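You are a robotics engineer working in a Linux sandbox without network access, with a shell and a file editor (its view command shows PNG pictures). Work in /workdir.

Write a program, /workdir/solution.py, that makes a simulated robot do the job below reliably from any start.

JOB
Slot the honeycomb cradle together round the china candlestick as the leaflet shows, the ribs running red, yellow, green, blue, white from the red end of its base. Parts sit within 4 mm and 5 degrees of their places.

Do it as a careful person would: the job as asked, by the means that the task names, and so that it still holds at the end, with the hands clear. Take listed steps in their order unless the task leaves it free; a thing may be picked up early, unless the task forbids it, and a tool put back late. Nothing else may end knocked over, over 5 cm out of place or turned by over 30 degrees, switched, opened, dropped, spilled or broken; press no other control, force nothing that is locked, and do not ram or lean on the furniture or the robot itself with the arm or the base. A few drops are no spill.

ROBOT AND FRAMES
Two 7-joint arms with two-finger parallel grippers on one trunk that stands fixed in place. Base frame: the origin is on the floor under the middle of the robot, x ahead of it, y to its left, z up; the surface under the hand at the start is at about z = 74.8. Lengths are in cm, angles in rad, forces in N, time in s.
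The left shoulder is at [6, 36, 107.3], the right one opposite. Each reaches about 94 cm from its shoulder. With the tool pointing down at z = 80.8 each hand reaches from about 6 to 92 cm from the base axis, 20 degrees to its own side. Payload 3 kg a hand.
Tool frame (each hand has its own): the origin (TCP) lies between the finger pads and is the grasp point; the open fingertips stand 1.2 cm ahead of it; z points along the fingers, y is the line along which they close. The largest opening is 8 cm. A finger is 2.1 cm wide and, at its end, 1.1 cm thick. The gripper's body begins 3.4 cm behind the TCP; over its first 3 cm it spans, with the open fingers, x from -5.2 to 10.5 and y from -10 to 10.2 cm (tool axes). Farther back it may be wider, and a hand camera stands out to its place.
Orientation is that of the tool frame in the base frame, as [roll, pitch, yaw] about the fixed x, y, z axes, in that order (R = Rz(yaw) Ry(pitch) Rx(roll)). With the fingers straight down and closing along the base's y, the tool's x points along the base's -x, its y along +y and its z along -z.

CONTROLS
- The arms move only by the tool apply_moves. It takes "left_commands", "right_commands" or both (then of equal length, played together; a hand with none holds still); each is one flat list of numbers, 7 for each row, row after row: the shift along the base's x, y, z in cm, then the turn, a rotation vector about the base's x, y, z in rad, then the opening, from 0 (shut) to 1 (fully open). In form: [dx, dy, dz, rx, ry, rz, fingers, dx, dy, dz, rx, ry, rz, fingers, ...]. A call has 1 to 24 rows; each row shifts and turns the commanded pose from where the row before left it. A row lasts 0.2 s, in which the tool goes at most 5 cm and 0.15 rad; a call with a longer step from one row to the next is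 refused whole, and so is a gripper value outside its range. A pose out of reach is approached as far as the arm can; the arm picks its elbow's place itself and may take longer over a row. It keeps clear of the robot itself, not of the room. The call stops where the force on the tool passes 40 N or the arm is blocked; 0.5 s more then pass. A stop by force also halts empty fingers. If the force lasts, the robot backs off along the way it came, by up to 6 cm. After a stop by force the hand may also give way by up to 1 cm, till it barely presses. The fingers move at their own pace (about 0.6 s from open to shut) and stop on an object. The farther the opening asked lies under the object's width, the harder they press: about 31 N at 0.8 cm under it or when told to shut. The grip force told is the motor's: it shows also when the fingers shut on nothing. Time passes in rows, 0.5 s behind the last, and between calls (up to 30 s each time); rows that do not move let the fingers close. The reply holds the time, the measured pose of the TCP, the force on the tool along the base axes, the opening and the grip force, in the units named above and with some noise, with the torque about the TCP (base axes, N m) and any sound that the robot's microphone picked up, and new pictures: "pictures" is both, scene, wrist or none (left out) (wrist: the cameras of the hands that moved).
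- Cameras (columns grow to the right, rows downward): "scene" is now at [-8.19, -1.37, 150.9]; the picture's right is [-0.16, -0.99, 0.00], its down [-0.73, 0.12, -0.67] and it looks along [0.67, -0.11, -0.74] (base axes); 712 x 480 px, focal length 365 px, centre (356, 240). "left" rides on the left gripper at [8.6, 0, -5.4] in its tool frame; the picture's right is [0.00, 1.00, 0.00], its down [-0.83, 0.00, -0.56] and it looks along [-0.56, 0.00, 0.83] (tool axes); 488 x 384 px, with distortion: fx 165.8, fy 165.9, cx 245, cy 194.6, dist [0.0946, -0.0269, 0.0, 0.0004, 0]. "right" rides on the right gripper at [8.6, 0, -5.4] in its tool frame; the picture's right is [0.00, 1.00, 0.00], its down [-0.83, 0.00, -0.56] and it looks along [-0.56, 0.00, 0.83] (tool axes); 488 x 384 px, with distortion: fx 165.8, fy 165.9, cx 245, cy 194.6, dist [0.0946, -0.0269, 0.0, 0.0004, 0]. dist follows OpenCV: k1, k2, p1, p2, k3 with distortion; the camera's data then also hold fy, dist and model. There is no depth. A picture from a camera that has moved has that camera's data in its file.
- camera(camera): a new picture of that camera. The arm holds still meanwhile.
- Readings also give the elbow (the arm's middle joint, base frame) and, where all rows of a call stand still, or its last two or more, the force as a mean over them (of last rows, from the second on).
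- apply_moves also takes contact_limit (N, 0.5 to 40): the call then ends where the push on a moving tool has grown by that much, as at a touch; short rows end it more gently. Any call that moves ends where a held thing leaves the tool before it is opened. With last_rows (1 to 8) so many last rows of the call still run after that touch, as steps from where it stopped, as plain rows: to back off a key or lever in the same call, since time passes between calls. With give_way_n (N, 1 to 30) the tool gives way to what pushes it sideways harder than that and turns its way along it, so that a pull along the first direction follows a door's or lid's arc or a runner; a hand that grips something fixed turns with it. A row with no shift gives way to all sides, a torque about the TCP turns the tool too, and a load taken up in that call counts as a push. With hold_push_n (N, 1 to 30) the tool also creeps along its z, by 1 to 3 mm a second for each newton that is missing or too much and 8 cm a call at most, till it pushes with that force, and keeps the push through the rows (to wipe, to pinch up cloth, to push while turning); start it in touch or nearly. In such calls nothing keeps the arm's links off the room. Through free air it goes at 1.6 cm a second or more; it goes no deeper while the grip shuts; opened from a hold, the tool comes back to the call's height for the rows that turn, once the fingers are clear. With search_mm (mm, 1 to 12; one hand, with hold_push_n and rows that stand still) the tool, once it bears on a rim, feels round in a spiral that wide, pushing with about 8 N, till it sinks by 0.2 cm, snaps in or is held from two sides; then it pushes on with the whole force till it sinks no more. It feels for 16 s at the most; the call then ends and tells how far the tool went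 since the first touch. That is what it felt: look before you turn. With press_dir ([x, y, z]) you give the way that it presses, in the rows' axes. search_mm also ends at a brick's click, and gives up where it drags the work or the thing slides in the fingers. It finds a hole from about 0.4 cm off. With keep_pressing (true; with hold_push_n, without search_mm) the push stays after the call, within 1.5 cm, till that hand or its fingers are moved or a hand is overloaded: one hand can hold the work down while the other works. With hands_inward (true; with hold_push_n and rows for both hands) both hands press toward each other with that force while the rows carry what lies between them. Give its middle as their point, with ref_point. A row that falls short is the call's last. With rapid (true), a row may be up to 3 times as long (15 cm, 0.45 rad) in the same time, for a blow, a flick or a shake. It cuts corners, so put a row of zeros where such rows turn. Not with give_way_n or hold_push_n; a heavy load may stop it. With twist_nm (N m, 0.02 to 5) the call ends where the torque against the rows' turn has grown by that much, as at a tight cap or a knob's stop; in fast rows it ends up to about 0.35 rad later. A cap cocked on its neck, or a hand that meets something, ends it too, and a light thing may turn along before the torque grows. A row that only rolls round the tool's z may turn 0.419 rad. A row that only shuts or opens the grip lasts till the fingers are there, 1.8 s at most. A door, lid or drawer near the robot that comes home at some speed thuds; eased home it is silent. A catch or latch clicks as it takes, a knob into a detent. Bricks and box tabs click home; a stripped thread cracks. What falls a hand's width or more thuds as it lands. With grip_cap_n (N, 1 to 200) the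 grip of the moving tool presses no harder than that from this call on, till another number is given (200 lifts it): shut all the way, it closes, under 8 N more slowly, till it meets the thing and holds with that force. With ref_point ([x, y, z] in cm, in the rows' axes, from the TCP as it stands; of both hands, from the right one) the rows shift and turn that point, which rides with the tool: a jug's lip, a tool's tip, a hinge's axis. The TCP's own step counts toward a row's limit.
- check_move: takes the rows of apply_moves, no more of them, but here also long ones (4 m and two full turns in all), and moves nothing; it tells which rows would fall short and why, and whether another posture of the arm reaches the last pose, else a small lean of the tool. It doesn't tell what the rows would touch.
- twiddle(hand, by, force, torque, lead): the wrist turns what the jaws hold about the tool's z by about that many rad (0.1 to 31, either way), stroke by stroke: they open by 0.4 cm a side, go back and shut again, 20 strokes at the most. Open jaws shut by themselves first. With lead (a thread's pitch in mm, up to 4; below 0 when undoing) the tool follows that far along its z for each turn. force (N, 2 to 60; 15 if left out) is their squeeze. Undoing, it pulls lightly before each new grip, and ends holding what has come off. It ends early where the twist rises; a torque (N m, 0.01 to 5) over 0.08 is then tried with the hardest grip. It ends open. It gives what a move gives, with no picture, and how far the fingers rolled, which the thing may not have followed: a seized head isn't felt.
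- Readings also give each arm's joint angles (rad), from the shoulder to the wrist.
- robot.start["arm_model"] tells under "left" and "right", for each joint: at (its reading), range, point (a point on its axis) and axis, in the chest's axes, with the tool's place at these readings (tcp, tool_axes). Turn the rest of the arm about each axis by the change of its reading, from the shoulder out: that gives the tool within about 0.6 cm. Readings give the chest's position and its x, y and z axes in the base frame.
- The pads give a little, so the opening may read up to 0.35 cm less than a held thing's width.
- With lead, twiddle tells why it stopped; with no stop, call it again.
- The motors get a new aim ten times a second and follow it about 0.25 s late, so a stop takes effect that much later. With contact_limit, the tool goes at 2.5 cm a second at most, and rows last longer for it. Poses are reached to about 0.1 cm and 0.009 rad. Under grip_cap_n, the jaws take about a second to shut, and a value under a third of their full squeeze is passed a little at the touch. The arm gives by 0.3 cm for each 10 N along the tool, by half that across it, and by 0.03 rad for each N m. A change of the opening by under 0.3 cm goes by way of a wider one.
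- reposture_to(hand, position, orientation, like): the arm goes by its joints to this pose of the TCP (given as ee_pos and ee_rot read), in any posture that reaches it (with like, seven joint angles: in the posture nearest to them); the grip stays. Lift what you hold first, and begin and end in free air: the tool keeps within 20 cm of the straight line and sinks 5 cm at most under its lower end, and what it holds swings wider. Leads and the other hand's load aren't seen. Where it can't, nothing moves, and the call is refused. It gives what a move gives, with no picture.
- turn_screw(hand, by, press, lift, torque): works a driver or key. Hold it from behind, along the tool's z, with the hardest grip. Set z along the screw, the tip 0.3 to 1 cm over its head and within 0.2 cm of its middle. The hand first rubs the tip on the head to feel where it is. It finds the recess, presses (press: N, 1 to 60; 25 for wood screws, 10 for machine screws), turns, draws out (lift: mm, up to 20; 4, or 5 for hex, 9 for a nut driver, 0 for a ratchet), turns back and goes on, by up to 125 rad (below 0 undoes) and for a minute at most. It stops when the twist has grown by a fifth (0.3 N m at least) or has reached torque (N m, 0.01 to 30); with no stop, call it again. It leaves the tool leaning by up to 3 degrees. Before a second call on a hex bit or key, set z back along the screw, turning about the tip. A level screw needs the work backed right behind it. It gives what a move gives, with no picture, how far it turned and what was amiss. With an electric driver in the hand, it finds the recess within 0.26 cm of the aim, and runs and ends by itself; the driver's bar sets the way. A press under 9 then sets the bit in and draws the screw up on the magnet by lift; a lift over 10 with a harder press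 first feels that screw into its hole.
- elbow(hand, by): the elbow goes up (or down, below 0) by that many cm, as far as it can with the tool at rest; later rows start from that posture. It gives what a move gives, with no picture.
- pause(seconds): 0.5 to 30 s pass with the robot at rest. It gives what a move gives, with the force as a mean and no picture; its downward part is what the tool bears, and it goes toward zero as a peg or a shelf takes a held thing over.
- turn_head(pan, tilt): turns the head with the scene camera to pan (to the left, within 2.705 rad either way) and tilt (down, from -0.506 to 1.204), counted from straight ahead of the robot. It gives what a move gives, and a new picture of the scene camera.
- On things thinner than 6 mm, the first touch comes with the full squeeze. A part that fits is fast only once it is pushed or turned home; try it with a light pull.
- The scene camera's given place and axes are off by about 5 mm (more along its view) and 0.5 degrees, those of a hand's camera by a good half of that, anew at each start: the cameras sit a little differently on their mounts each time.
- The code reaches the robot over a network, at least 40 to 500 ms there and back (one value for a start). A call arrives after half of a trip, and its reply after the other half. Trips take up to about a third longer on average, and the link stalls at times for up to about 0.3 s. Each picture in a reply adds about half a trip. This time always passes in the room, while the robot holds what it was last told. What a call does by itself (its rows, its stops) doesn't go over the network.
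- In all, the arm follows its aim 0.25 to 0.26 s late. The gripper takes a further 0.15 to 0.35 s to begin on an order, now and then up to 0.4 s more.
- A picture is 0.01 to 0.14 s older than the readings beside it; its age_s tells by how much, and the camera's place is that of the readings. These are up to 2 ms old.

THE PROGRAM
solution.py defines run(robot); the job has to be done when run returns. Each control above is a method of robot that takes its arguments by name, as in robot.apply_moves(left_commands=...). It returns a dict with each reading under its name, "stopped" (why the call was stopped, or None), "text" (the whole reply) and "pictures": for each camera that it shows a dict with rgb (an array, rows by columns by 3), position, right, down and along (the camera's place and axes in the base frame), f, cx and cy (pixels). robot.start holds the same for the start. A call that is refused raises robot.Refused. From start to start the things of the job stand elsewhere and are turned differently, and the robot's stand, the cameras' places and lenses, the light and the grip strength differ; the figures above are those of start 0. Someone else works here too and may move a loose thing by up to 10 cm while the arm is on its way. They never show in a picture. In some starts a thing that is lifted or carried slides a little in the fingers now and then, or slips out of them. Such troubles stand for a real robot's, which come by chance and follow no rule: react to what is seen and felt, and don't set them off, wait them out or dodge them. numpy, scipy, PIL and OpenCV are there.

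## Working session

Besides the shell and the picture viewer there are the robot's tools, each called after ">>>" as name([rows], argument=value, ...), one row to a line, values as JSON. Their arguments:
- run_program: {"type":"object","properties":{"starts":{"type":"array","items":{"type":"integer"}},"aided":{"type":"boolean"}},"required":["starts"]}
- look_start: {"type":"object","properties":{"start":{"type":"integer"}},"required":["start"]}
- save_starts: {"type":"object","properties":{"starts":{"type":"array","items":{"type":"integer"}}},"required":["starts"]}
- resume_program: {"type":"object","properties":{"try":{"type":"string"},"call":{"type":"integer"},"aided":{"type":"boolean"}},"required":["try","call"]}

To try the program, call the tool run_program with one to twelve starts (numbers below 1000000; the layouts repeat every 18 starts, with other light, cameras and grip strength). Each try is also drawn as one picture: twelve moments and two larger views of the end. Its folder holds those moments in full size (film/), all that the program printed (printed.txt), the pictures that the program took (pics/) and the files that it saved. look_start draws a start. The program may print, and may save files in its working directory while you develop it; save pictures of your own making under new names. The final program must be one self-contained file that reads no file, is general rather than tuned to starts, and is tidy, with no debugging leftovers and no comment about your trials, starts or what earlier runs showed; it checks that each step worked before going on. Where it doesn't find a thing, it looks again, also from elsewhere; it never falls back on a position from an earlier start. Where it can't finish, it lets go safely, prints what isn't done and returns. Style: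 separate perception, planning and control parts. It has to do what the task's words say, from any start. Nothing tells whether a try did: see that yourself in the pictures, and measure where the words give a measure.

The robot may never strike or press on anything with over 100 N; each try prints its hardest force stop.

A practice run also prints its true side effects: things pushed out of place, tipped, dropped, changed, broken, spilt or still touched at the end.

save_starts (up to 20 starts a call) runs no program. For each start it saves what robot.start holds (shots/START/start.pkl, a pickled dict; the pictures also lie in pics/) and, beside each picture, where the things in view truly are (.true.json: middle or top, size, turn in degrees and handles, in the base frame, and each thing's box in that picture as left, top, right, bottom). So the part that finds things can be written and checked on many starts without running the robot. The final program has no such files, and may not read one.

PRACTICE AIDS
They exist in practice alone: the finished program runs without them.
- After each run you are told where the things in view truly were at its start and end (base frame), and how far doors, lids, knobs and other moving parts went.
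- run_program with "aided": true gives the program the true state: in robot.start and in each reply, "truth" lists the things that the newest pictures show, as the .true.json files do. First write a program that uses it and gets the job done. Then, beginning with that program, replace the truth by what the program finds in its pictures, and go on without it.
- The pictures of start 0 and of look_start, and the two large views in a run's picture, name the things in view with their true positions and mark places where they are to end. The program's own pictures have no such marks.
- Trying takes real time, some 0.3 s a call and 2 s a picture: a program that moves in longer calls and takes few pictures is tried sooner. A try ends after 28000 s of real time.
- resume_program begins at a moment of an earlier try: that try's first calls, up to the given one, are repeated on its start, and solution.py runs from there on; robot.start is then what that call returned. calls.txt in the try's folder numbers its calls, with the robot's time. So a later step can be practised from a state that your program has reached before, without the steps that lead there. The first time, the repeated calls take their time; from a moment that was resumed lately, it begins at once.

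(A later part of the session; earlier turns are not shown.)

```bash
cd /workdir; cat src/c_perception.py
```

```text
# ======================================================================================================
# Perception
# ======================================================================================================

HUES = {"card": (16, 37, 0.38), "red": (-14, 12, 0.4), "yellow": (40, 65, 0.42), "green": (100, 168, 0.24),
        "china": (174, 206, 0.16), "blue": (208, 245, 0.34)}  # from, to, least saturation
STANDING_PLAY = (0.4, 0.4, 0.08, 0.01, 0.003, 0.03)  # cm along and rad about the axes of a part that stands free
SURE = 0.08  # the support from which a part counts as seen
DEBUG = None


class View:
    """A picture, and the place that it was taken from."""

    def __init__(self, picture, tool=None, opening=8.0, mount=None):
        self.lens = np.array([[picture["f"], 0, picture["cx"]], [0, picture.get("fy", picture["f"]), picture["cy"]],
                              [0, 0, 1]])
        self.distortion = np.asarray(picture.get("dist", np.zeros(5)), float)
        axes = np.transpose([picture["right"], picture["down"], picture["along"]])
        self.camera = make_pose(picture["position"], Rotation.from_matrix(axes).as_matrix())
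        self.tool = tool
        rgb = np.asarray(picture["rgb"], np.float32) + 1
        self.free = np.ones(rgb.shape[:2], np.uint8)
        if tool is not None:
            self._mask_gripper(opening)
        if mount is not None:
            self.camera = tool @ mount
        plain = rgb[(rgb.min(2) > 0.7 * rgb.max(2)) & (rgb.max(2) > 60) & (rgb.max(2) < 245)]
        cast = np.median(plain / plain.mean(1, keepdims=True), axis=0) if len(plain) > 100 else np.ones(3)
        self.image = (rgb / cast).astype(np.float32)
        self.tones = np.log(cv2.GaussianBlur(self.image, (0, 0), 0.6) + 25)

    def _mask_gripper(self, opening):
        for box in finger_boxes(self.tool, opening):
            corners = box[:3] + (np.array(list(itertools.product((-1, 1), repeat=3))) * box[3:6]) @ box[6:].reshape(3, 3)
            cv2.fillConvexPoly(self.free, cv2.convexHull(self.pixels(corners)[0].astype(np.int32)), 0)
        self.free[int(self.lens[1, 2] + 0.72 * self.lens[1, 1]):] = 0
        self.free = cv2.erode(self.free, np.ones((11, 11), np.uint8), borderValue=0)

    @property
    def eye(self):
        return self.camera[:3, 3]

    def pixels(self, points):
        """Where points appear, and whether the picture shows that place."""
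        local = (points - self.eye) @ self.camera[:3, :3]
        x, y = (local[..., i] / np.maximum(local[..., 2], 1e-3) for i in (0, 1))
        k1, k2, p1, p2, k3 = self.distortion
        r2 = np.minimum(x * x + y * y, 3.3)
        radial = 1 + r2 * (k1 + r2 * (k2 + r2 * k3))
        u = (x * radial + 2 * p1 * x * y + p2 * (r2 + 2 * x * x)) * self.lens[0, 0] + self.lens[0, 2]
        v = (y * radial + 2 * p2 * x * y + p1 * (r2 + 2 * y * y)) * self.lens[1, 1] + self.lens[1, 2]
        rows, columns = self.free.shape
        row, column = np.clip(v, 0, rows - 1).astype(int), np.clip(u, 0, columns - 1).astype(int)
        shown = (r2 < 3.3) & (local[..., 2] > 1) & (u > 0) & (v > 0) & (u < columns - 1) & (v < rows - 1)
        return np.stack([u, v], -1), shown & (self.free[row, column] > 0)

    def tint(self, colour):
        """How far each pixel has this colour, from 0 to 1."""
        hue, saturation, value = cv2.split(cv2.cvtColor(self.image, cv2.COLOR_RGB2HSV))
        if colour == "white":
            return (saturation < 0.2) * np.clip(2 * value / np.median(value) - 2.4, 0, 1)
        low, high, least = HUES[colour]
        return (((hue - low) % 360 < high - low) & (saturation > least)).astype(np.float32)

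    def rays(self, pixels):
        """Directions of pixels in the camera's frame."""
        flat = cv2.undistortPointsIter(np.reshape(pixels, (-1, 1, 2)).astype(float), self.lens, self.distortion,
                                       None, None, (3, 30, 1e-9))[:, 0]
        return unit(np.column_stack([flat, np.ones(len(flat))]))


def sample(image, pixels):
    return cv2.remap(image, pixels.astype(np.float32), None, cv2.INTER_LINEAR, borderMode=cv2.BORDER_REPLICATE)


def matched_rays(views):
    """Features seen in two views each, as the views' numbers and the rays in their cameras' frames."""
    sift, matcher, features = cv2.SIFT_create(contrastThreshold=0.012), cv2.BFMatcher(), []
    for view in views:
        grey = np.clip(view.image.mean(2) * 130 / np.mean(view.image), 0, 255).astype(np.uint8)
        grey, free = (cv2.resize(image, None, fx=2, fy=2, interpolation=way)
                      for image, way in ((grey, cv2.INTER_CUBIC), (view.free, cv2.INTER_NEAREST)))
        points, codes = sift.detectAndCompute(grey, free)
        features.append((view.rays((np.array([p.pt for p in points]) + 0.25) / 2 - 0.5), codes))
    pairs = [(i, j, *features[i][0][best.queryIdx], *features[j][0][best.trainIdx])
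             for i, j in itertools.combinations(range(len(views)), 2)
             if np.linalg.norm(views[i].eye - views[j].eye) > 2
             for best, second in matcher.knnMatch(features[i][1], features[j][1], k=2)
             if best.distance < 0.75 * second.distance]
    pairs = np.reshape(pairs, (-1, 8))
    return pairs[:, 0].astype(int), pairs[:, 1].astype(int), pairs[:, 2:5], pairs[:, 5:]


def calibrate(views):
    """The camera's pose on the tool, from the need that rays to the same feature meet.

    Returns it with the features' places."""
    first, second, rays_a, rays_b = matched_rays(views)
    tools = np.array([view.tool for view in views])
    nominal = inverse(views[0].tool) @ views[0].camera

    def mount(change):
        return nominal @ make_pose(change[:3], matrix(change[3:]))

    def lines(change):
        cameras = tools @ mount(change)
        return [(cameras[i, :3, 3], np.einsum("nij,nj->ni", cameras[i, :3, :3], rays))
                for i, rays in ((first, rays_a), (second, rays_b))]

    def misses(change):
        (eye_a, a), (eye_b, b) = lines(change)
        plane_a, plane_b = np.cross(eye_b - eye_a, a), np.cross(eye_b - eye_a, b)
        return views[0].lens[0, 0] * (plane_a * b).sum(1) / np.sqrt((plane_a ** 2 + plane_b ** 2).sum(1))

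    change = np.zeros(6)
    for tolerance in (10, 4, 2, 1.2):
        good = np.abs(misses(change)) < tolerance
        change = least_squares(lambda x: np.append(misses(x)[good], x * np.repeat((0.3, 15), 3)), change,
                               loss="cauchy", f_scale=tolerance / 4).x
    (eye_a, a), (eye_b, b) = lines(change)
    normal = np.cross(a, b)
    depth = (np.cross(eye_b - eye_a, b) * normal).sum(1) / np.maximum((normal ** 2).sum(1), 1e-9)
    good &= (np.linalg.norm(normal, axis=1) > 0.12) & (depth > 5)
    return mount(change), (eye_a + depth[:, None] * a)[good]


class EdgeScan:
    """How strongly the views show edges beside the visible edges of some parts, across each of them."""

    def __init__(self, parts, views, others, reach):
        self.offsets = np.arange(-reach, reach + 0.1, 0.5)  # in pixels
        rows = [self._scan(part, view, [*parts, *others]) + (k, n)
                for k, part in enumerate(parts) for n, view in enumerate(views)]
        self.points, self.across, self.strength = (np.concatenate([row[i] for row in rows]) for i in range(3))
        self.part, self.view = (np.concatenate([np.full(len(row[0]), row[i]) for row in rows]) for i in (3, 4))

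    def _scan(self, part, view, things):
        points, across = part.shape.edges(apply(inverse(part.pose), view.eye))
        points, across = apply(part.pose, points), across @ part.pose[:3, :3].T
        shown = view.pixels(points)[1]
        for thing in things:
            if not shown.any():
                break
            local = inverse(thing.pose)
            shown[shown] = ~thing.shape.hides(apply(local, points[shown]), apply(local, view.eye))
        points, across = points[shown], across[shown]
        if not len(points):
            return points, across, np.zeros((0, len(self.offsets)))
        at = view.pixels(points)[0]
        along = unit(view.pixels(points + 0.01 * np.cross(across, unit(points - view.eye)))[0] - at)
        normal = along[:, ::-1] * (1, -1)
        pixels_per_cm = ((view.pixels(points + 0.01 * across)[0] - at) * normal).sum(1) * 100
        steps = np.arange(self.offsets[0] - 0.5, self.offsets[-1] + 0.6, 0.5)
        line = at[:, None] + steps[:, None] * normal[:, None]
        tones = np.mean([sample(view.tones, line + aside * along[:, None]) for aside in (-1.2, 0, 1.2)], axis=0)
        change = tones[:, 2:] - tones[:, :-2]
        change = np.linalg.norm(2 * change - change.mean(2, keepdims=True), axis=2)
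        return points, across * pixels_per_cm[:, None], change / (change + 0.12)

    def levers(self, frame, rows=slice(None)):
        """Pixels that each point moves across its edge for a shift (cm) and a turn (rad) in a frame's axes."""
        across = self.across[rows] @ frame[:3, :3]
        return np.hstack([across, np.cross(apply(inverse(frame), self.points[rows]), across)])

    def score(self, moves):
        """The mean strength under the points when they are moved by so many pixels, for each column of moves."""
        cells = np.clip(np.rint((moves - self.offsets[0]) * 2), 0, len(self.offsets) - 1).astype(int)
        return np.take_along_axis(self.strength, cells, 1).mean(0)

    def nearest(self, within):
        """For each point, the offset of the best edge near it and how much to trust that."""
        left, middle, right = self.strength[:, :-2], self.strength[:, 1:-1], self.strength[:, 2:]
        worth = middle * (middle > left) * (middle >= right) * np.exp(-0.5 * (self.offsets[1:-1] / within) ** 2)
        best = np.arange(len(worth)), worth.argmax(1)
        bend = np.minimum(left[best] + right[best] - 2 * middle[best], -1e-6)
        return self.offsets[1:-1][best[1]] + np.clip(0.25 * (left[best] - right[best]) / bend, -0.25, 0.25), worth[best]


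def moved(pose, change):
    return pose @ make_pose(change[:3], matrix(change[3:]))


def adjust(groups, views, others, play, with_mounts=()):
    """Moves groups of parts, each as one body, till their edges lie on those in the views.

    play gives how far a group is expected to be off along and about the axes of its first part.  with_mounts
    lists sets of views from one hand, whose camera's pose on the tool is then adjusted too."""
    parts = [part for group in groups for part in group]
    group_of = np.array([k for k, group in enumerate(groups) for _ in group])
    bodies = len(groups) + len(with_mounts)
    stiffness = np.concatenate([1 / np.square(play)] * len(groups) + [np.repeat((4, 1e4), 3)] * len(with_mounts))
    total = np.zeros(6 * bodies)
    for within in (1.5, 1.1, 0.8, 0.6):
        scan = EdgeScan(parts, views, others, 4)
        offsets, trust = scan.nearest(within)
        levers = np.zeros((len(offsets), bodies, 6))
        for k, group in enumerate(groups):
            rows = group_of[scan.part] == k
            levers[rows, k] = scan.levers(group[0].pose, rows)
        for k, shared in enumerate(with_mounts, len(groups)):
            for view in shared:
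                rows = scan.view == views.index(view)
                levers[rows, k] = -scan.levers(view.camera, rows)
        levers, change = levers.reshape(len(offsets), 6 * bodies), np.zeros(6 * bodies)
        for _ in range(4):
            weights = 0.5 * trust / (1 + ((offsets - levers @ change) / (0.6 * within)) ** 2)
            change = np.linalg.solve(levers.T @ (weights[:, None] * levers) + np.diag(stiffness),
                                     levers.T @ (weights * offsets) - stiffness * total)
        total += change
        for group, step in zip(groups, change.reshape(-1, 6)):
            motion = moved(group[0].pose, step) @ inverse(group[0].pose)
            for part in group:
                part.pose = motion @ part.pose
        for shared, step in zip(with_mounts, change.reshape(-1, 6)[len(groups):]):
            for view in shared:
                view.camera = moved(view.camera, step)


def slide_to_fit(parts, views, others, reach):
    """Moves parts as one body to where their edges fit best, within a reach along and about the first one's axes."""
    scan = EdgeScan(parts, views, others, 14)
    if not len(scan.points):
        return
    levers = scan.levers(parts[0].pose)[::1 + len(scan.points) // 1500]
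    scan.strength = ndimage.gaussian_filter1d(scan.strength[::1 + len(scan.points) // 1500], 1.2, axis=1)
    counts = np.ceil(np.multiply(reach, np.sqrt(np.mean(levers ** 2, axis=0))) / 0.7).astype(int).clip(0, 8)
    changes = np.array(list(itertools.product(*(np.arange(-n, n + 1) * r / max(n, 1) for n, r in zip(counts, reach)))))
    scores = np.concatenate([scan.score(levers @ some.T) for some in np.array_split(changes, 1 + len(changes) // 500)])
    motion = moved(parts[0].pose, changes[scores.argmax()]) @ inverse(parts[0].pose)
    for part in parts:
        part.pose = motion @ part.pose


def evidence(part, views, others):
    """How much better the views show edges under the part's own than beside them, summed, and how much they show."""
    scan = EdgeScan([part], views, others, 4)
    on_edge = np.abs(scan.offsets) < 0.6
    gain = scan.strength[:, on_edge].mean(1) - scan.strength[:, ~on_edge].mean(1)
    weights = np.minimum(np.linalg.norm(scan.across, axis=1) / 10, 1) ** 2
    return gain @ weights, weights.sum()


def support(part, views, others):
    """How well the views bear out a part's pose: about 0 where it is not."""
    gain, amount = evidence(part, views, others)
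    return gain / (amount + 20)


def best_views(part, views, count=6):
    """The views that show the part largest."""
    points = apply(part.pose, part.shape.points[::7])
    sizes = [view.pixels(points)[1] @ np.linalg.norm(points - view.eye, axis=1) ** -2 for view in views]
    return [views[k] for k in np.argsort(sizes)[::-1][:count]]


class Chart:
    """A level plane above the bench, on which views are laid out as if seen from above."""
    CELL = 0.2

    def __init__(self, views, area, level):
        x, y = np.meshgrid(np.arange(*area[:2], self.CELL), np.arange(*area[2:], self.CELL))
        self.points, self.sheets = np.dstack([x, y, np.full_like(x, level)]).astype(np.float32), []
        for view in views:
            pixels, shown = view.pixels(self.points)
            distance = np.linalg.norm(view.eye - self.points, axis=2)
            weight = ((view.eye[2] - level) / distance / np.maximum(distance / 22, 1)) ** 2
            weight *= cv2.erode(shown.astype(np.uint8), np.ones((5, 5), np.uint8))
            self.sheets.append((view, pixels.astype(np.float32), weight.astype(np.float32)))

    def share(self, colour):
        """The share of the views in which each place has this colour."""
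        return (sum(weight * sample(view.tint(colour), pixels) for view, pixels, weight in self.sheets)
                / (sum(weight for *_, weight in self.sheets) + 1e-3))

    def vacant(self, parts):
        """Where none of the parts stands."""
        vacant = np.ones(self.points.shape[:2], np.float32)
        for part in parts:
            local, bounds = apply(inverse(part.pose), self.points)[..., :2], part.shape.bounds[:, :2]
            vacant[((local > bounds[0] - 1.2) & (local < bounds[1] + 1.2)).all(2)] = 0
        return vacant

    def grain(self):
        """For a heading, how much the edges in the views run along it (above 0) or across it (below 0)."""
        total = 0
        for view, pixels, weight in self.sheets:
            along_y, along_x = np.gradient(sample(view.tones, pixels), axis=(0, 1))
            slope = along_x + 1j * along_y
            total = total - weight * (slope ** 2).sum(2) / ((np.abs(slope) ** 2).sum(2) + 0.01)
        total /= sum(weight for *_, weight in self.sheets) + 0.2
        return lambda yaw: (total * np.exp(-2j * np.radians(yaw))).real.astype(np.float32)

    def best_fits(self, layer, stencil, count):
        """The poses at which a stencil of weighted rectangles (x0, x1, y0, y1, weight) covers the most of a layer."""
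        half = int(np.abs(np.array(stencil)[:, :4]).max() * 1.2 / self.CELL)
        x, y = np.meshgrid(*[np.arange(-half, half + 1) * self.CELL] * 2)
        best, yaws = np.full(self.points.shape[:2], -np.inf), np.zeros(self.points.shape[:2])
        for yaw in range(0, 180, 3):
            cosine, sine = turn("z", yaw)[:2, 0]
            u, v = cosine * x + sine * y, cosine * y - sine * x
            patches = [((x0 < u) & (u < x1) & (y0 < v) & (v < y1), weight) for x0, x1, y0, y1, weight in stencil]
            kernel = sum(patch * np.float32(weight / patch.sum()) for patch, weight in patches)
            score = cv2.filter2D(layer(yaw), -1, kernel, borderType=cv2.BORDER_CONSTANT)
            yaws[score > best], best = yaw, np.maximum(score, best)
        fits = []
        for _ in range(count):
            cell = np.unravel_index(best.argmax(), best.shape)
            fits.append(shift(*self.points[cell]) @ turn("z", yaws[cell]))
            local = np.abs(apply(inverse(fits[-1]), self.points))
            best[(local[..., 0] < 4) & (local[..., 1] < 1.2)] = -np.inf
        return fits


def rim_stencil(kind):
    """Edges run along the sides of a board's rim, and across it at its ends and in its cells."""
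    half, height = BOARD[kind]
    spans = np.sort([x for x, z in outline(kind, "") if z == height]).reshape(-1, 2)
    strips = [(x0, x1, y - wide, y + wide, weight / len(spans)) for x0, x1 in spans for y, wide, weight in
              ((0.5, 0.15, 1), (-0.5, 0.15, 1), (0, 0.2, -1), (1.15, 0.25, -0.3), (-1.15, 0.25, -0.3))]
    return strips + [(x - 0.2, x + 0.2, -0.5, 0.5, -min(0.2, 1.2 / spans.size)) for x in spans.ravel()]


def find_base(views, area):
    """The base: a large plain sheet of card with a red patch at one end."""
    chart = Chart(views, area, BASE_LEVEL)
    card, red = chart.share("card"), chart.share("red")
    plain = cv2.erode(card, np.ones((3, 3), np.uint8))
    pose = chart.best_fits(lambda yaw: plain, [(-11, 11, -8.5, 8.5, 1), (-14.5, 14.5, 11, 14, -0.2),
                                               (-14.5, 14.5, -14, -11, -0.2), (-14.5, 14.5, -8.5, 8.5, 0.5)], 1)[0]
    local = apply(inverse(pose), chart.points)
    inside = (np.abs(local[..., 0]) < 17) & (np.abs(local[..., 1]) < 4.5)
    patch = inside & (red > 0.5) & (np.abs(local[..., 0]) > 9)
    if card[inside].mean() < 0.6 or patch.sum() * chart.CELL ** 2 < 5:
        return None
    x, y, _ = np.median(local[patch], axis=0)
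    return Part("base", pose=pose @ shift(x - 13 * np.sign(x), y) @ turn("z", 180 * (x > 0)), seated=True)


def proposals(part, views, level, area, known):
    """Poses at which the views may show a part like this one, upright on the bench or in a rack."""
    kind, colour = part.kind, part.colour
    if kind == "stick":
        chart = Chart(views, area, level + REST_LEVEL)
        china = chart.share("china")
        pose = chart.best_fits(lambda yaw: china, [(-11.5, 11.5, -1, 1, 1), (-13, 13, 3, 5, -0.3),
                                                   (-13, 13, -5, -3, -0.3)], 1)[0]
        return [pose, pose @ turn("z", 180)]
    half, height = BOARD[kind]
    poses = []
    for floor in (RACK_LEVEL, BENCH_LEVEL):
        chart = Chart(views, area, level + floor + height)
        vacant = chart.vacant(known)
        if colour:
            tape = chart.share(colour) * vacant
            fits = chart.best_fits(lambda yaw: tape, [(TAPE[0], half, -0.5, 0.5, 1), (-half, -TAPE[0], -0.5, 0.5, 1),
                                                      (-5.5, 5.5, -0.5, 0.5, -1), (-8, 8, 1, 2, -2),
                                                      (-8, 8, -2, -1, -2)], 2)
        else:
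            grain, card = chart.grain(), cv2.dilate(chart.share("card"), np.ones((7, 7), np.uint8)) ** 2 * vacant
            fits = chart.best_fits(lambda yaw: grain(yaw) * card, rim_stencil(kind), 8)
        poses += [raised(pose, -height) for pose in fits]
    return poses


def settle(part, views, others, reach=(1.0, 0.4, 0.0, 0.0, 0.0, 0.03)):
    """Fits a standing part to the views, and tells how well they bear it out."""
    views = best_views(part, views)
    slide_to_fit([part], views, others, reach)
    adjust([[part]], views, others, STANDING_PLAY)
    return support(part, views, others)


def support_near(part, view, others):
    """How well one view bears out that the part still stands about where it did."""
    trial = replace(part)
    adjust([[trial]], [view], others, STANDING_PLAY)
    if DEBUG: print('   still', round(support(trial, [view], others), 2))
    return support(trial, [view], others)


def seat_error(part, seat, views, others):
    """A seated part's pose in its seat's frame, or None where the views do not show it there."""
    trial = replace(part, pose=seat)
    slide_to_fit([trial], views, others, (0.8, 0.3, 0.8, 0.0, 0.04, 0.0))
    adjust([[trial]], views, others, (0.4, 0.4, 0.4, 0.01, 0.03, 0.02))
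    if DEBUG: print('   seat', part.name, (inverse(seat) @ trial.pose)[:3, 3], np.degrees(rotvec((inverse(seat) @ trial.pose)[:3, :3])), round(support(trial, views, others), 2))
    return inverse(seat) @ trial.pose if support(trial, views, others) > SURE else None


def find_parts(bench, views, area, wanted):
    """Gives a pose to each of the wanted parts that the views show, the best fits first."""
    def looks(part):
        return part.colour or part.kind

    for _, alike in itertools.groupby(sorted(wanted, key=looks), looks):
        alike, known = list(alike), bench.placed()
        guesses = [Part(kind, alike[0].colour, pose) for pose in proposals(alike[0], views, bench.level, area, known)
                   for kind in sorted({part.kind for part in alike})]
        scored = sorted(((settle(guess, views, known), guess) for guess in guesses), key=lambda pair: -pair[0])
        for score, guess in scored:
            part = next((part for part in alike if part.pose is None and part.kind == guess.kind), None)
            if DEBUG: DEBUG.append((guess, score))
            if part and score > SURE and gap(guess.solid(), np.vstack([p.solid() for p in bench.placed()])) > -0.3:
                part.pose = guess.pose


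def sort_ribs(bench, views):
    """Tells lower from upper ribs by their cut-outs.  In doubt, a rib is taken to be like those next to it."""
    ribs = [part for part in bench.parts if part.colour]

    def lowerness(rib):
        trials = [Part(kind, rib.colour, raised(rib.pose, BOARD[rib.kind][1] - BOARD[kind][1])) for kind in ("lower", "upper")]
        return np.subtract(*(evidence(trial, best_views(rib, views), bench.placed(rib))[0] for trial in trials))

    own = {rib: lowerness(rib) for rib in ribs}
    votes = {rib: own[rib] + 0.3 * sum(own[other] for other in ribs if other is not rib
                                       and np.linalg.norm(other.pose[:3, 3] - rib.pose[:3, 3]) < 8) for rib in ribs}
    if DEBUG: print('lowerness', np.array([sorted(own[r] for r in ribs if r.colour == c) for c in COLOURS]).T.round())
    for colour in COLOURS:
        lower, upper = (rib for rib in ribs if rib.colour == colour)
        if votes[lower] < votes[upper]:
            lower.pose, upper.pose = raised(upper.pose, 0.2), raised(lower.pose, -0.2)


def likely_leaflet(bench):
    """A box round all the room behind the base in which the leaflet's board may stand."""
    return boxes(shift(*bench.spot(17, 0, BENCH_LEVEL)) @ turn("y", 29), (0, 12, -44, 18, 0, LEAFLET[1]))


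def find_leaflet(cloud, bench):
    """A box round the leaflet's board, which is the steep plane that most features lie in, or None."""
    cloud = cloud[(np.abs(cloud - bench.spot(28, 0, 13)) < (24, 50, 14)).all(1)]
    for part in bench.placed():
        local = apply(inverse(part.pose), cloud)
        cloud = cloud[((local < part.shape.bounds[0] - 1) | (local > part.shape.bounds[1] + 1)).any(1)]
    if len(cloud) < 40:
        return None
    corners = cloud[np.random.default_rng(0).integers(len(cloud), size=(600, 3))]
    normals = unit(np.cross(corners[:, 1] - corners[:, 0], corners[:, 2] - corners[:, 0]))
    inliers = np.abs(cloud @ normals.T - (corners[:, 0] * normals).sum(1)) < 0.5
    inliers &= (np.abs(normals[:, 2]) < 0.7) & (np.abs(normals[:, 0]) > 0.4)
    points = cloud[inliers[:, inliers.sum(0).argmax()]]
    if len(points) < 40:
        return None
    normal = np.linalg.svd(points - points.mean(0), full_matrices=False)[2][2]
    normal *= np.sign(normal[0])
    sideways = unit(np.cross((0, 0, 1), normal))
    upward = np.cross(normal, sideways)
    foot = points.mean(0) - upward * (points[:, 2].mean() - bench.level - BENCH_LEVEL) / upward[2]
    right, left = np.percentile((points - foot) @ sideways, (1, 99))
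    unseen = max(LEAFLET[0] - (left - right) - 2.0, 3.0)
    if DEBUG: print(len(points), len(cloud), 'foot', foot, 'normal', normal, 'span', left - right, 'ends', foot + sideways * left, foot + sideways * right)
    return boxes(make_pose(foot, np.transpose([normal, sideways, upward])),
                 (-0.2, 3.0, right - unseen, left + unseen, 0, LEAFLET[1]))


def read_bench(bench, views):
    """Finds the parts in both hands' views, and fits the parts and the cameras' mounts to each other."""
    everything = [view for hand in HANDS for view in views[hand]]

    def find(*kinds):
        find_parts(bench, everything, bench.area, [p for p in bench.parts if p.kind in kinds and p.pose is None])

    def fit_all():
        adjust([[part] for part in bench.placed()], everything, [], (0.5, 0.5, 0.4, 0.01, 0.005, 0.03), views.values())

    settle(bench.base, everything, [], (1.5, 1.5, 0.3, 0.0, 0.0, 0.05))
    find("stick", "lower", "upper")
    fit_all()
    if all(part.pose is not None for part in bench.parts if part.colour):
        sort_ribs(bench, everything)
    fit_all()
    find("wall")
    find("rail")
    fit_all()
```

```bash
cd /workdir; cat src/d_plan.py src/e_control.py
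```

```text
# ======================================================================================================
# Planning
# ======================================================================================================

SHOULDER = {hand: np.array([6.0, 36.0 * side, 107.3]) for hand, side in SIDE.items()}
UPPER_ARM, FOREARM = 32.7, 39.3
ARM_FOLDED, ARM_LENGTH = 24.0, 71.3  # shoulder to wrist, a little inside what the elbow allows
HAND_BODY = [(-2.0, 2.0, -8.4, 7.0, -3.4, -2.3), (-3.1, 3.1, -8.4, 7.0, -3.4, -2.7),
             (-3.5, 3.5, -10.2, 10.2, -4.0, -3.35), (-4.5, 4.5, -10.2, 10.2, -12.6, -4.0),
             (-5.3, -4.0, -3.0, 3.0, -9.0, -4.4), (6.5, 10.5, -2.3, 2.3, -9.0, -4.5),
             (0.0, 9.0, -2.3, 2.3, -13.0, -6.8), (-5.0, 5.0, -5.0, 5.0, -28.0, -12.6)]
SLACK = 0.8  # how much wider than a part the fingers stand when they pass over it


def wrist_centre(hand, tool):
    root = tool[:3, 3] - 20.7 * tool[:3, 2]
    inward = SHOULDER[hand] - root
    return root + 8.8 * unit(inward - tool[:3, 2] * (inward @ tool[:3, 2]))


def stretch(hand, tool):
    return np.linalg.norm(wrist_centre(hand, tool) - SHOULDER[hand])


def bend(hand, tool):
    """How far the fingers point below the forearm, in rad.  Near zero the wrist flips over."""
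    reach = wrist_centre(hand, tool) - SHOULDER[hand]
    length, ahead = np.linalg.norm(reach), unit(reach)
    up = unit((0, 0, 1) - ahead * ahead[2])
    dip = 0.21 + np.arccos(np.clip((FOREARM ** 2 + length ** 2 - UPPER_ARM ** 2) / (2 * FOREARM * length), -1, 1))
    return np.arctan2(-tool[:3, 2] @ up, tool[:3, 2] @ ahead) - dip


def easy_yaw(hand, tool):
    """The turn about the vertical at which the last joint stands in the middle of its range."""
    return heading(tool[:3, 3] - SHOULDER[hand]) - 45 * SIDE[hand]


def split_yaw(hand, tool):
    """The tool's turn about the vertical, counted the way the wrist takes to it, and the tilt that remains."""
    x, y, z, w = Rotation.from_matrix(tool[:3, :3] @ DOWN[:3, :3].T).as_quat()
    middle = easy_yaw(hand, tool)
    yaw = middle + (2 * np.degrees(np.arctan2(z, w)) - middle + 180) % 360 - 180
    return yaw, rotvec((turn("z", -yaw) @ tool @ DOWN.T)[:3, :3])


def upright(hand, tool):
    return shift(*tool[:3, 3]) @ turn("z", split_yaw(hand, tool)[0]) @ DOWN


def reachable(hand, tool):
    return (ARM_FOLDED < stretch(hand, tool) < ARM_LENGTH and bend(hand, tool) > -0.8
            and abs(split_yaw(hand, tool)[0] - easy_yaw(hand, tool)) < 158)


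def pulled_in(hand, tool, spare=1.0):
    """The pose drawn toward the shoulder till the arm has some length to spare."""
    for _ in range(60):
        if stretch(hand, tool) < ARM_LENGTH - spare:
            break
        tool = shift(*0.7 * unit(SHOULDER[hand][:2] - tool[:2, 3])) @ tool
    return tool


def between(hand, start, end, step=4.5, step_degrees=8.0):
    """Poses from start to end along a straight line, turning the way that the wrist allows."""
    (yaw_a, tilt_a), (yaw_b, tilt_b) = split_yaw(hand, start), split_yaw(hand, end)
    angle = np.hypot(yaw_b - yaw_a, np.degrees(np.linalg.norm(tilt_b - tilt_a)))
    count = int(max(1, np.ceil(np.linalg.norm(end[:3, 3] - start[:3, 3]) / step), np.ceil(angle / step_degrees)))
    return [make_pose(start[:3, 3] + t * (end[:3, 3] - start[:3, 3]),
                      turn("z", yaw_a + t * (yaw_b - yaw_a))[:3, :3] @ matrix(tilt_a + t * (tilt_b - tilt_a))
                      @ DOWN[:3, :3]) for t in np.arange(1, count + 1) / count]


def follow(hand, start, waypoints, step=4.5, step_degrees=8.0):
    return [pose for a, b in zip([start, *waypoints], waypoints) for pose in between(hand, a, b, step, step_degrees)]


def finger_boxes(tool, opening):
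    inner = opening / 2
    return boxes(tool, [(-wide, wide, *sorted((side * inner, side * (inner + thick))), back, front)
                        for side in (1, -1)
                        for wide, thick, back, front in ((1.1, 1.1, -0.4, 1.2), (1.2, 2.1, -3.4, -0.39))])


def hand_boxes(hand, tool, opening):
    wrist = boxes(shift(*wrist_centre(hand, tool)), (-6.5, 6.5, -6.5, 6.5, -6, 6))
    return np.vstack([finger_boxes(tool, opening), boxes(tool, HAND_BODY), wrist])


def route(hand, start, end, bench, opening, load=None, grasp=None):
    """Waypoints up from start, across and down to end that keep the hand and its load clear, or None."""
    obstacles = bench.obstacles(without=load)

    def swept(poses):
        held = [load.solid(pose @ inverse(grasp)) for pose in poses] if load else []
        return np.vstack([hand_boxes(hand, pose, opening) for pose in poses] + held)

    def lifted(pose, height):
        return raised(pose, max(0.0, height - pose[2, 3]))

    least_bend = min(0.2, bend(hand, start) - 0.05, bend(hand, end) - 0.05)
    hubs = [None] + [bench.spot(ahead, left * SIDE[hand], 0) for ahead, left in ((-2, 12), (-12, 20), (4, 0), (8, 20))]
    for rise, hub, straighten in itertools.product((8, 11, 14, 17, 20, 23, 27), hubs, (False, True)):
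        first, last = lifted(start, bench.level + rise), lifted(end, bench.level + rise)
        middle = [upright(hand, pose) if straighten else pose.copy() for pose in (first, last)]
        for pose in middle if hub is not None else ():
            pose[:3, 3] = *hub[:2], max(first[2, 3], last[2, 3])
        waypoints = [first, *middle, last] if straighten or hub is not None else [first, last]
        poses = follow(hand, first, waypoints[1:], 3.0, 12.0)
        if not all(ARM_FOLDED < stretch(hand, pose) < ARM_LENGTH + 0.5 and bend(hand, pose) > least_bend
                   for pose in poses):
            continue
        room, things = obstacles[:3], np.vstack([obstacles[3:], bench.blanket(4.0)])
        if (gap(swept(poses), room) > min(1.5, gap(swept([first, last]), room) - 0.1)
                and gap(swept(poses + [first] * (rise < 20)), things) > 1.5):
            return [*waypoints, end]
    return None


@dataclass
class Transfer:
    """One way to take a part from where it is to a goal."""
    hand: str
    grasp: np.ndarray    # the tool in the part's frame
    source: np.ndarray   # the part when the fingers have shut on it
    goal: np.ndarray     # the part when it is let go
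    opening: float
    cost: float

    @property
    def pick(self):
        return self.source @ self.grasp

    @property
    def approach(self):
        return raised(self.pick, 2.0 + self.opening / 2)

    @property
    def lifted(self):
        return shift(*2.5 * unit(self.source[:3, 2] + (0, 0, 1))) @ self.pick

    @property
    def place(self):
        return self.goal @ self.grasp

    def hover(self, entry):
        return raised(self.place, entry + 1.6)


def board_grasps(kind):
    """Grasps on a board's upper edge as (tool in the board's frame, cost), from good to poor."""
    half, height = BOARD[kind]
    spots = {"wall": (2.25, 6.75, 11.4), "lower": (4.2, half - 0.25), "upper": (0.0, 4.5, half - 0.25),
             "rail": (0.0, 2.6, 5.5, 8.0, half - 0.6)}[kind]
    for along in sorted({sign * a for a in spots for sign in (1, -1)}):
        outward = np.sign(along)
        for tilt in (0, 10, 22, 28, 35, 50) if abs(along) > 4.3 else (0,):
            for flip, depth in itertools.product((0, 180), (0.8, 0.25, 0.1, -0.1)):
                if depth < 0.25 and tilt == 0:
                    continue
                tool = shift(along, 0, height - depth) @ turn("y", outward * tilt) @ turn("z", flip) @ DOWN
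                camera_outside = tilt > 0 and tool[2, 0] < 0
                yield tool, 0.25 * abs(along) + 0.05 * tilt + 1.5 * (0.8 - depth) + 0.6 * camera_outside


def stick_grasps():
    """Grasps across the candlestick's flank: near its balance point, and slim enough to pass between the walls."""
    for flip in (0, 180):
        yield shift(0.7, 0, 0.5) @ turn("z", flip) @ DOWN, 0.0


def transfers(part, goals, bench, hands=HANDS):
    """All ways to take the part to one of the goals that fit the arms and the room, the best first."""
    obstacles = bench.obstacles(without=part)
    is_stick = part.kind == "stick"
    in_rack = part.pose[2, 3] > bench.level + (BENCH_LEVEL + RACK_LEVEL) / 2
    leans = (0, 8, 16) if is_stick else (0, 4, 7, 10) if in_rack else (0, 6, 12, 20, 30)
    ends = [(goal @ turn("z", spin) @ turn("x", lean), 0.5 * abs(lean) + 0.01 * k) for k, goal in enumerate(goals)
            for spin in ((0,) if is_stick else (0, 180)) for lean in ((0, 2.5, -2.5) if part.kind == "wall" else (0,))]
    found = []
    for grasp, grasp_cost in stick_grasps() if is_stick else board_grasps(part.kind):
        if gap(boxes(grasp, HAND_BODY), part.solid(np.eye(4))) < (-0.7 if is_stick else 0.3):
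            continue
        for hand in hands:
            places = []
            for goal, cost in ends:
                tool = goal @ grasp
                if reachable(hand, tool) and reachable(hand, raised(tool, 10)):
                    clear = 1.0 if is_stick else gap(hand_boxes(hand, tool, part.width + SLACK), obstacles)
                    if clear > 0.05:
                        places.append((goal, cost + pose_cost(hand, tool, clear)))
            for lean in sorted({sign * a for a in leans for sign in (1, -1)}) if places else ():
                source = part.pose @ turn("x", lean)
                tool = source @ grasp
                sway = np.sin(np.radians(abs(lean))) * (grasp[2, 3] + 0.5)
                opening = part.width + SLACK + 2 * sway + 0.8 * is_stick
                if not (reachable(hand, tool) and stretch(hand, source @ shift(z=12) @ grasp) < ARM_LENGTH + 0.3):
                    continue
                passing = [hand_boxes(hand, raised(tool, up), opening) for up in (0, 3, 6, 10)]
                clear = gap(np.vstack(passing + [part.solid(source @ shift(z=2))]), obstacles)
                if clear < 0.05:
                    continue
                cost = grasp_cost + 0.22 * abs(lean) + pose_cost(hand, tool, clear)
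                for goal, place_cost in places:
                    spin = abs(split_yaw(hand, tool)[0] - split_yaw(hand, goal @ grasp)[0])
                    found.append(Transfer(hand, grasp, source, goal, opening, cost + place_cost + 0.006 * spin))
    return sorted(found, key=lambda t: t.cost)


def pose_cost(hand, tool, clear):
    """What counts against a pose: little room, an arm stretched or reaching across, a wrist straight or wound up."""
    wound = max(0.0, abs(split_yaw(hand, tool)[0] - easy_yaw(hand, tool)) - 125)
    reach = stretch(hand, tool)
    return (max(0.0, 0.8 - clear) + 0.5 * max(0.0, reach - 69.5) + 0.02 * reach + 0.02 * wound
            + 3 * max(0.0, 0.35 - bend(hand, tool)) + 0.12 * max(0.0, -SIDE[hand] * tool[1, 3] - 10))


def standing_spots(bench):
    """Places on the bench's front edge, before the racks, where a rail is in nobody's way."""
    spots = [shift(*bench.spot(-12.4, 25 * side, BENCH_LEVEL)) @ turn("z", 90) for side in (1, -1)]
    return [spot for spot in spots if gap(Part("rail").solid(spot), bench.obstacles()[3:]) > 1.2]


def shut_in(rail, pose, bench):
    """Whether a rail at this pose would be hard for the hands to reach once the rest of the cradle stands."""
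    later, moved_rail = Bench(bench.base), replace(rail, pose=pose)
    later.fixtures = bench.fixtures
    later.parts = [moved_rail] + [Part(part.kind, part.colour, bench.cradle @ seat) for part in bench.parts
                                  if part.kind != "rail" for seat in seats(part.kind, part.colour)]
    ways = transfers(moved_rail, [bench.cradle @ seat for seat in seats("rail")], later)
    return len(ways) < 8 or ways[0].cost > 11


def tamping_poses(hand, part, seat, point, bench):
    """Poses in which the shut fingers' tips touch a seated board's rim, those nearest to a point first."""
    obstacles, (half, height), poses = bench.obstacles(without=part), BOARD[part.kind], []
    for grasp, cost in board_grasps(part.kind):
        tip = apply(grasp, [(x, 0, 1.2) for x in np.linspace(-0.9, 0.9, 7)])
        tool = seat @ shift(z=height - tip[np.abs(tip[:, 0]) < half, 2].min()) @ grasp
        if reachable(hand, tool) and gap(hand_boxes(hand, tool, 0.0), obstacles) > 0.05:
            poses.append((np.linalg.norm(tool[:3, 3] - point) + cost + pose_cost(hand, tool, 1.0), tool))
    return [tool for _, tool in sorted(poses, key=lambda pair: pair[0])]


def stick_shoves(seat, offset):
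    """Strokes of the shut fingers that bring the candlestick's end from this offset back to its place."""
    side = np.sign(offset)
    return [[seat @ shift(side * along, 0, 1.9) @ turn("z", flip) @ DOWN for along in (13.4 + abs(offset), 12.35)]
            for flip in (0, 180)]


def viewpoint(camera, yaw, tilt):
    """The tool pose that puts its camera at a point.  With a tilt of 34 degrees the camera looks straight down."""
    return shift(*camera) @ turn("z", yaw) @ turn("y", tilt) @ DOWN @ shift(-8.6, 0, 5.4)


def viewpoints(hand, point, height, bench, yaw, tilt):
    """Tool poses from which the hand's camera sees a point, those most like the one asked for first."""
    obstacles, found = bench.obstacles(), []
    for more, lean, veer in itertools.product((0, 3, 7), (34, 22, 10, 0), range(-180, 180, 30)):
        back = (height + more) * np.tan(np.radians(max(20.0 - lean, -5.0)))
        camera = point + apply(turn("z", yaw + veer), (-back, 0, height + more))
        camera[1] = np.clip(camera[1], bench.cradle[1, 3] - 36, bench.cradle[1, 3] + 33)
        wanted = viewpoint(camera, yaw + veer, lean)
        tool = pulled_in(hand, wanted)
        short = np.linalg.norm(tool - wanted)
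        if short < 6 + 2 * more and reachable(hand, tool) and bend(hand, tool) > 0.25:
            spin = abs(split_yaw(hand, tool)[0] - yaw)
            found.append((0.3 * more + 0.5 * short + 0.05 * abs(lean - tilt) + 0.012 * spin
                          + pose_cost(hand, tool, 1.0), tool))
    return (tool for _, tool in sorted(found, key=lambda pair: pair[0])
            if gap(hand_boxes(hand, tool, 8.0), obstacles) > 1.6)


def parking(hand, middle):
    """A pose beside the robot that leaves the bench to the other hand and to the head's camera."""
    return shift(37, SIDE[hand] * np.clip(44 + SIDE[hand] * middle, 40, 56), 117) @ DOWN
# ======================================================================================================
# Control
# ======================================================================================================

class Arms:
    """Moves the hands between poses and keeps the newest readings."""

    def __init__(self, robot):
        self.robot = robot
        self.state = dict(robot.start)
        self.opening = {hand: 8.0 for hand in HANDS}

    def pose(self, hand):
        return make_pose(self.state[f"{hand}_ee_pos"],
                         Rotation.from_euler("xyz", self.state[f"{hand}_ee_rot"]).as_matrix())

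    def width(self, hand):
        return self.state[f"{hand}_grip_width"]

    def _rows(self, hand, poses):
        """Rows through the poses.  Steps too small for the arm to take are carried over to the next row."""
        rows, at = [], self.pose(hand)
        for pose in poses:
            step, spin = pose[:3, 3] - at[:3, 3], rotvec(pose[:3, :3] @ at[:3, :3].T)
            step *= np.linalg.norm(step) > 0.055
            spin *= np.linalg.norm(spin) > 0.0055
            rows.append([*step, *spin, self.opening[hand] / 8])
            at = make_pose(at[:3, 3] + step, matrix(spin) @ at[:3, :3])
        return rows

    def _still(self, hand, count):
        return [[0.0] * 6 + [self.opening[hand] / 8]] * count

    def _play(self, hand, rows, **options):
        """Runs the rows and tells whether all of them ran."""
        for first in range(0, len(rows), 24):
            commands = [float(value) for row in rows[first:first + 24] for value in row]
            self.state.update(self.robot.apply_moves(**{f"{hand}_commands": commands}, **options))
            if self.state["stopped"]:
                return False
        return True

    def can_follow(self, hand, waypoints):
        rows = self._rows(hand, follow(hand, self.pose(hand), waypoints, 200.0, 80.0))[:24]
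        try:
            reply = self.robot.check_move(**{f"{hand}_commands": [float(v) for row in rows for v in row]})
        except self.robot.Refused:
            return False
        return "fall short" not in reply["text"]

    def move(self, hand, waypoints, step=4.5, opening=None):
        """Goes through free air and tells whether the hand arrived."""
        if opening is not None:
            self.opening[hand] = min(8.0, opening)
        rows = self._rows(hand, follow(hand, self.pose(hand), waypoints, step)) + self._still(hand, 1)
        return self._play(hand, rows) and np.linalg.norm(self.pose(hand)[:3, 3] - waypoints[-1][:3, 3]) < 1.0

    def align(self, hand, goal):
        """Takes out the last millimetre.  A small turn is made as a larger one there and back."""
        for _ in range(2):
            at = self.pose(hand)
            off, spin = goal[:3, 3] - at[:3, 3], rotvec(goal[:3, :3] @ at[:3, :3].T)
            if np.linalg.norm(off[:2]) < 0.06 and abs(off[2]) < 0.15 and np.linalg.norm(spin) < 0.004:
                return
            detour = [make_pose(at[:3, 3], matrix(-0.007 * unit(spin)) @ at[:3, :3])]
            poses = (detour if 0.003 < np.linalg.norm(spin) < 0.006 else []) + between(hand, at, goal, 1.0)
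            self._play(hand, self._rows(hand, poses) + self._still(hand, 2))

    def feel(self, hand, goal, limit, step=0.4):
        """Goes slowly to the goal, or to where something pushes back.  Returns the way that is left."""
        rows = self._rows(hand, between(hand, self.pose(hand), goal, step))
        self._play(hand, rows, contact_limit=limit)
        return np.linalg.norm(goal[:3, 3] - self.pose(hand)[:3, 3])

    def grip(self, hand, opening):
        self.opening[hand] = min(8.0, opening)
        self._play(hand, self._still(hand, 3))
        return self.width(hand)

    def rise(self, hand, height):
        return self.move(hand, [raised(self.pose(hand), height)], 1.5)

    def untwist(self, hand):
        """Where the arm has wound itself up, takes it to the same pose in a posture like its first."""
        joints, first = self.state[f"{hand}_joint angles"], self.robot.start[f"{hand}_joint angles"]
        if joints[5] < 0.1 or abs(joints[4]) > 1.9 or abs(joints[0] + joints[2]) > 2.0:
            try:
                self.state.update(self.robot.reposture_to(hand=hand, position=self.state[f"{hand}_ee_pos"],
                                                          orientation=self.state[f"{hand}_ee_rot"], like=first))
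            except self.robot.Refused:
                pass

    def turn_head(self, pan, tilt):
        return self.robot.turn_head(pan=pan, tilt=tilt)["pictures"]["scene"]

    def picture(self, camera):
        return self.robot.camera(camera=camera)["pictures"][camera]
```

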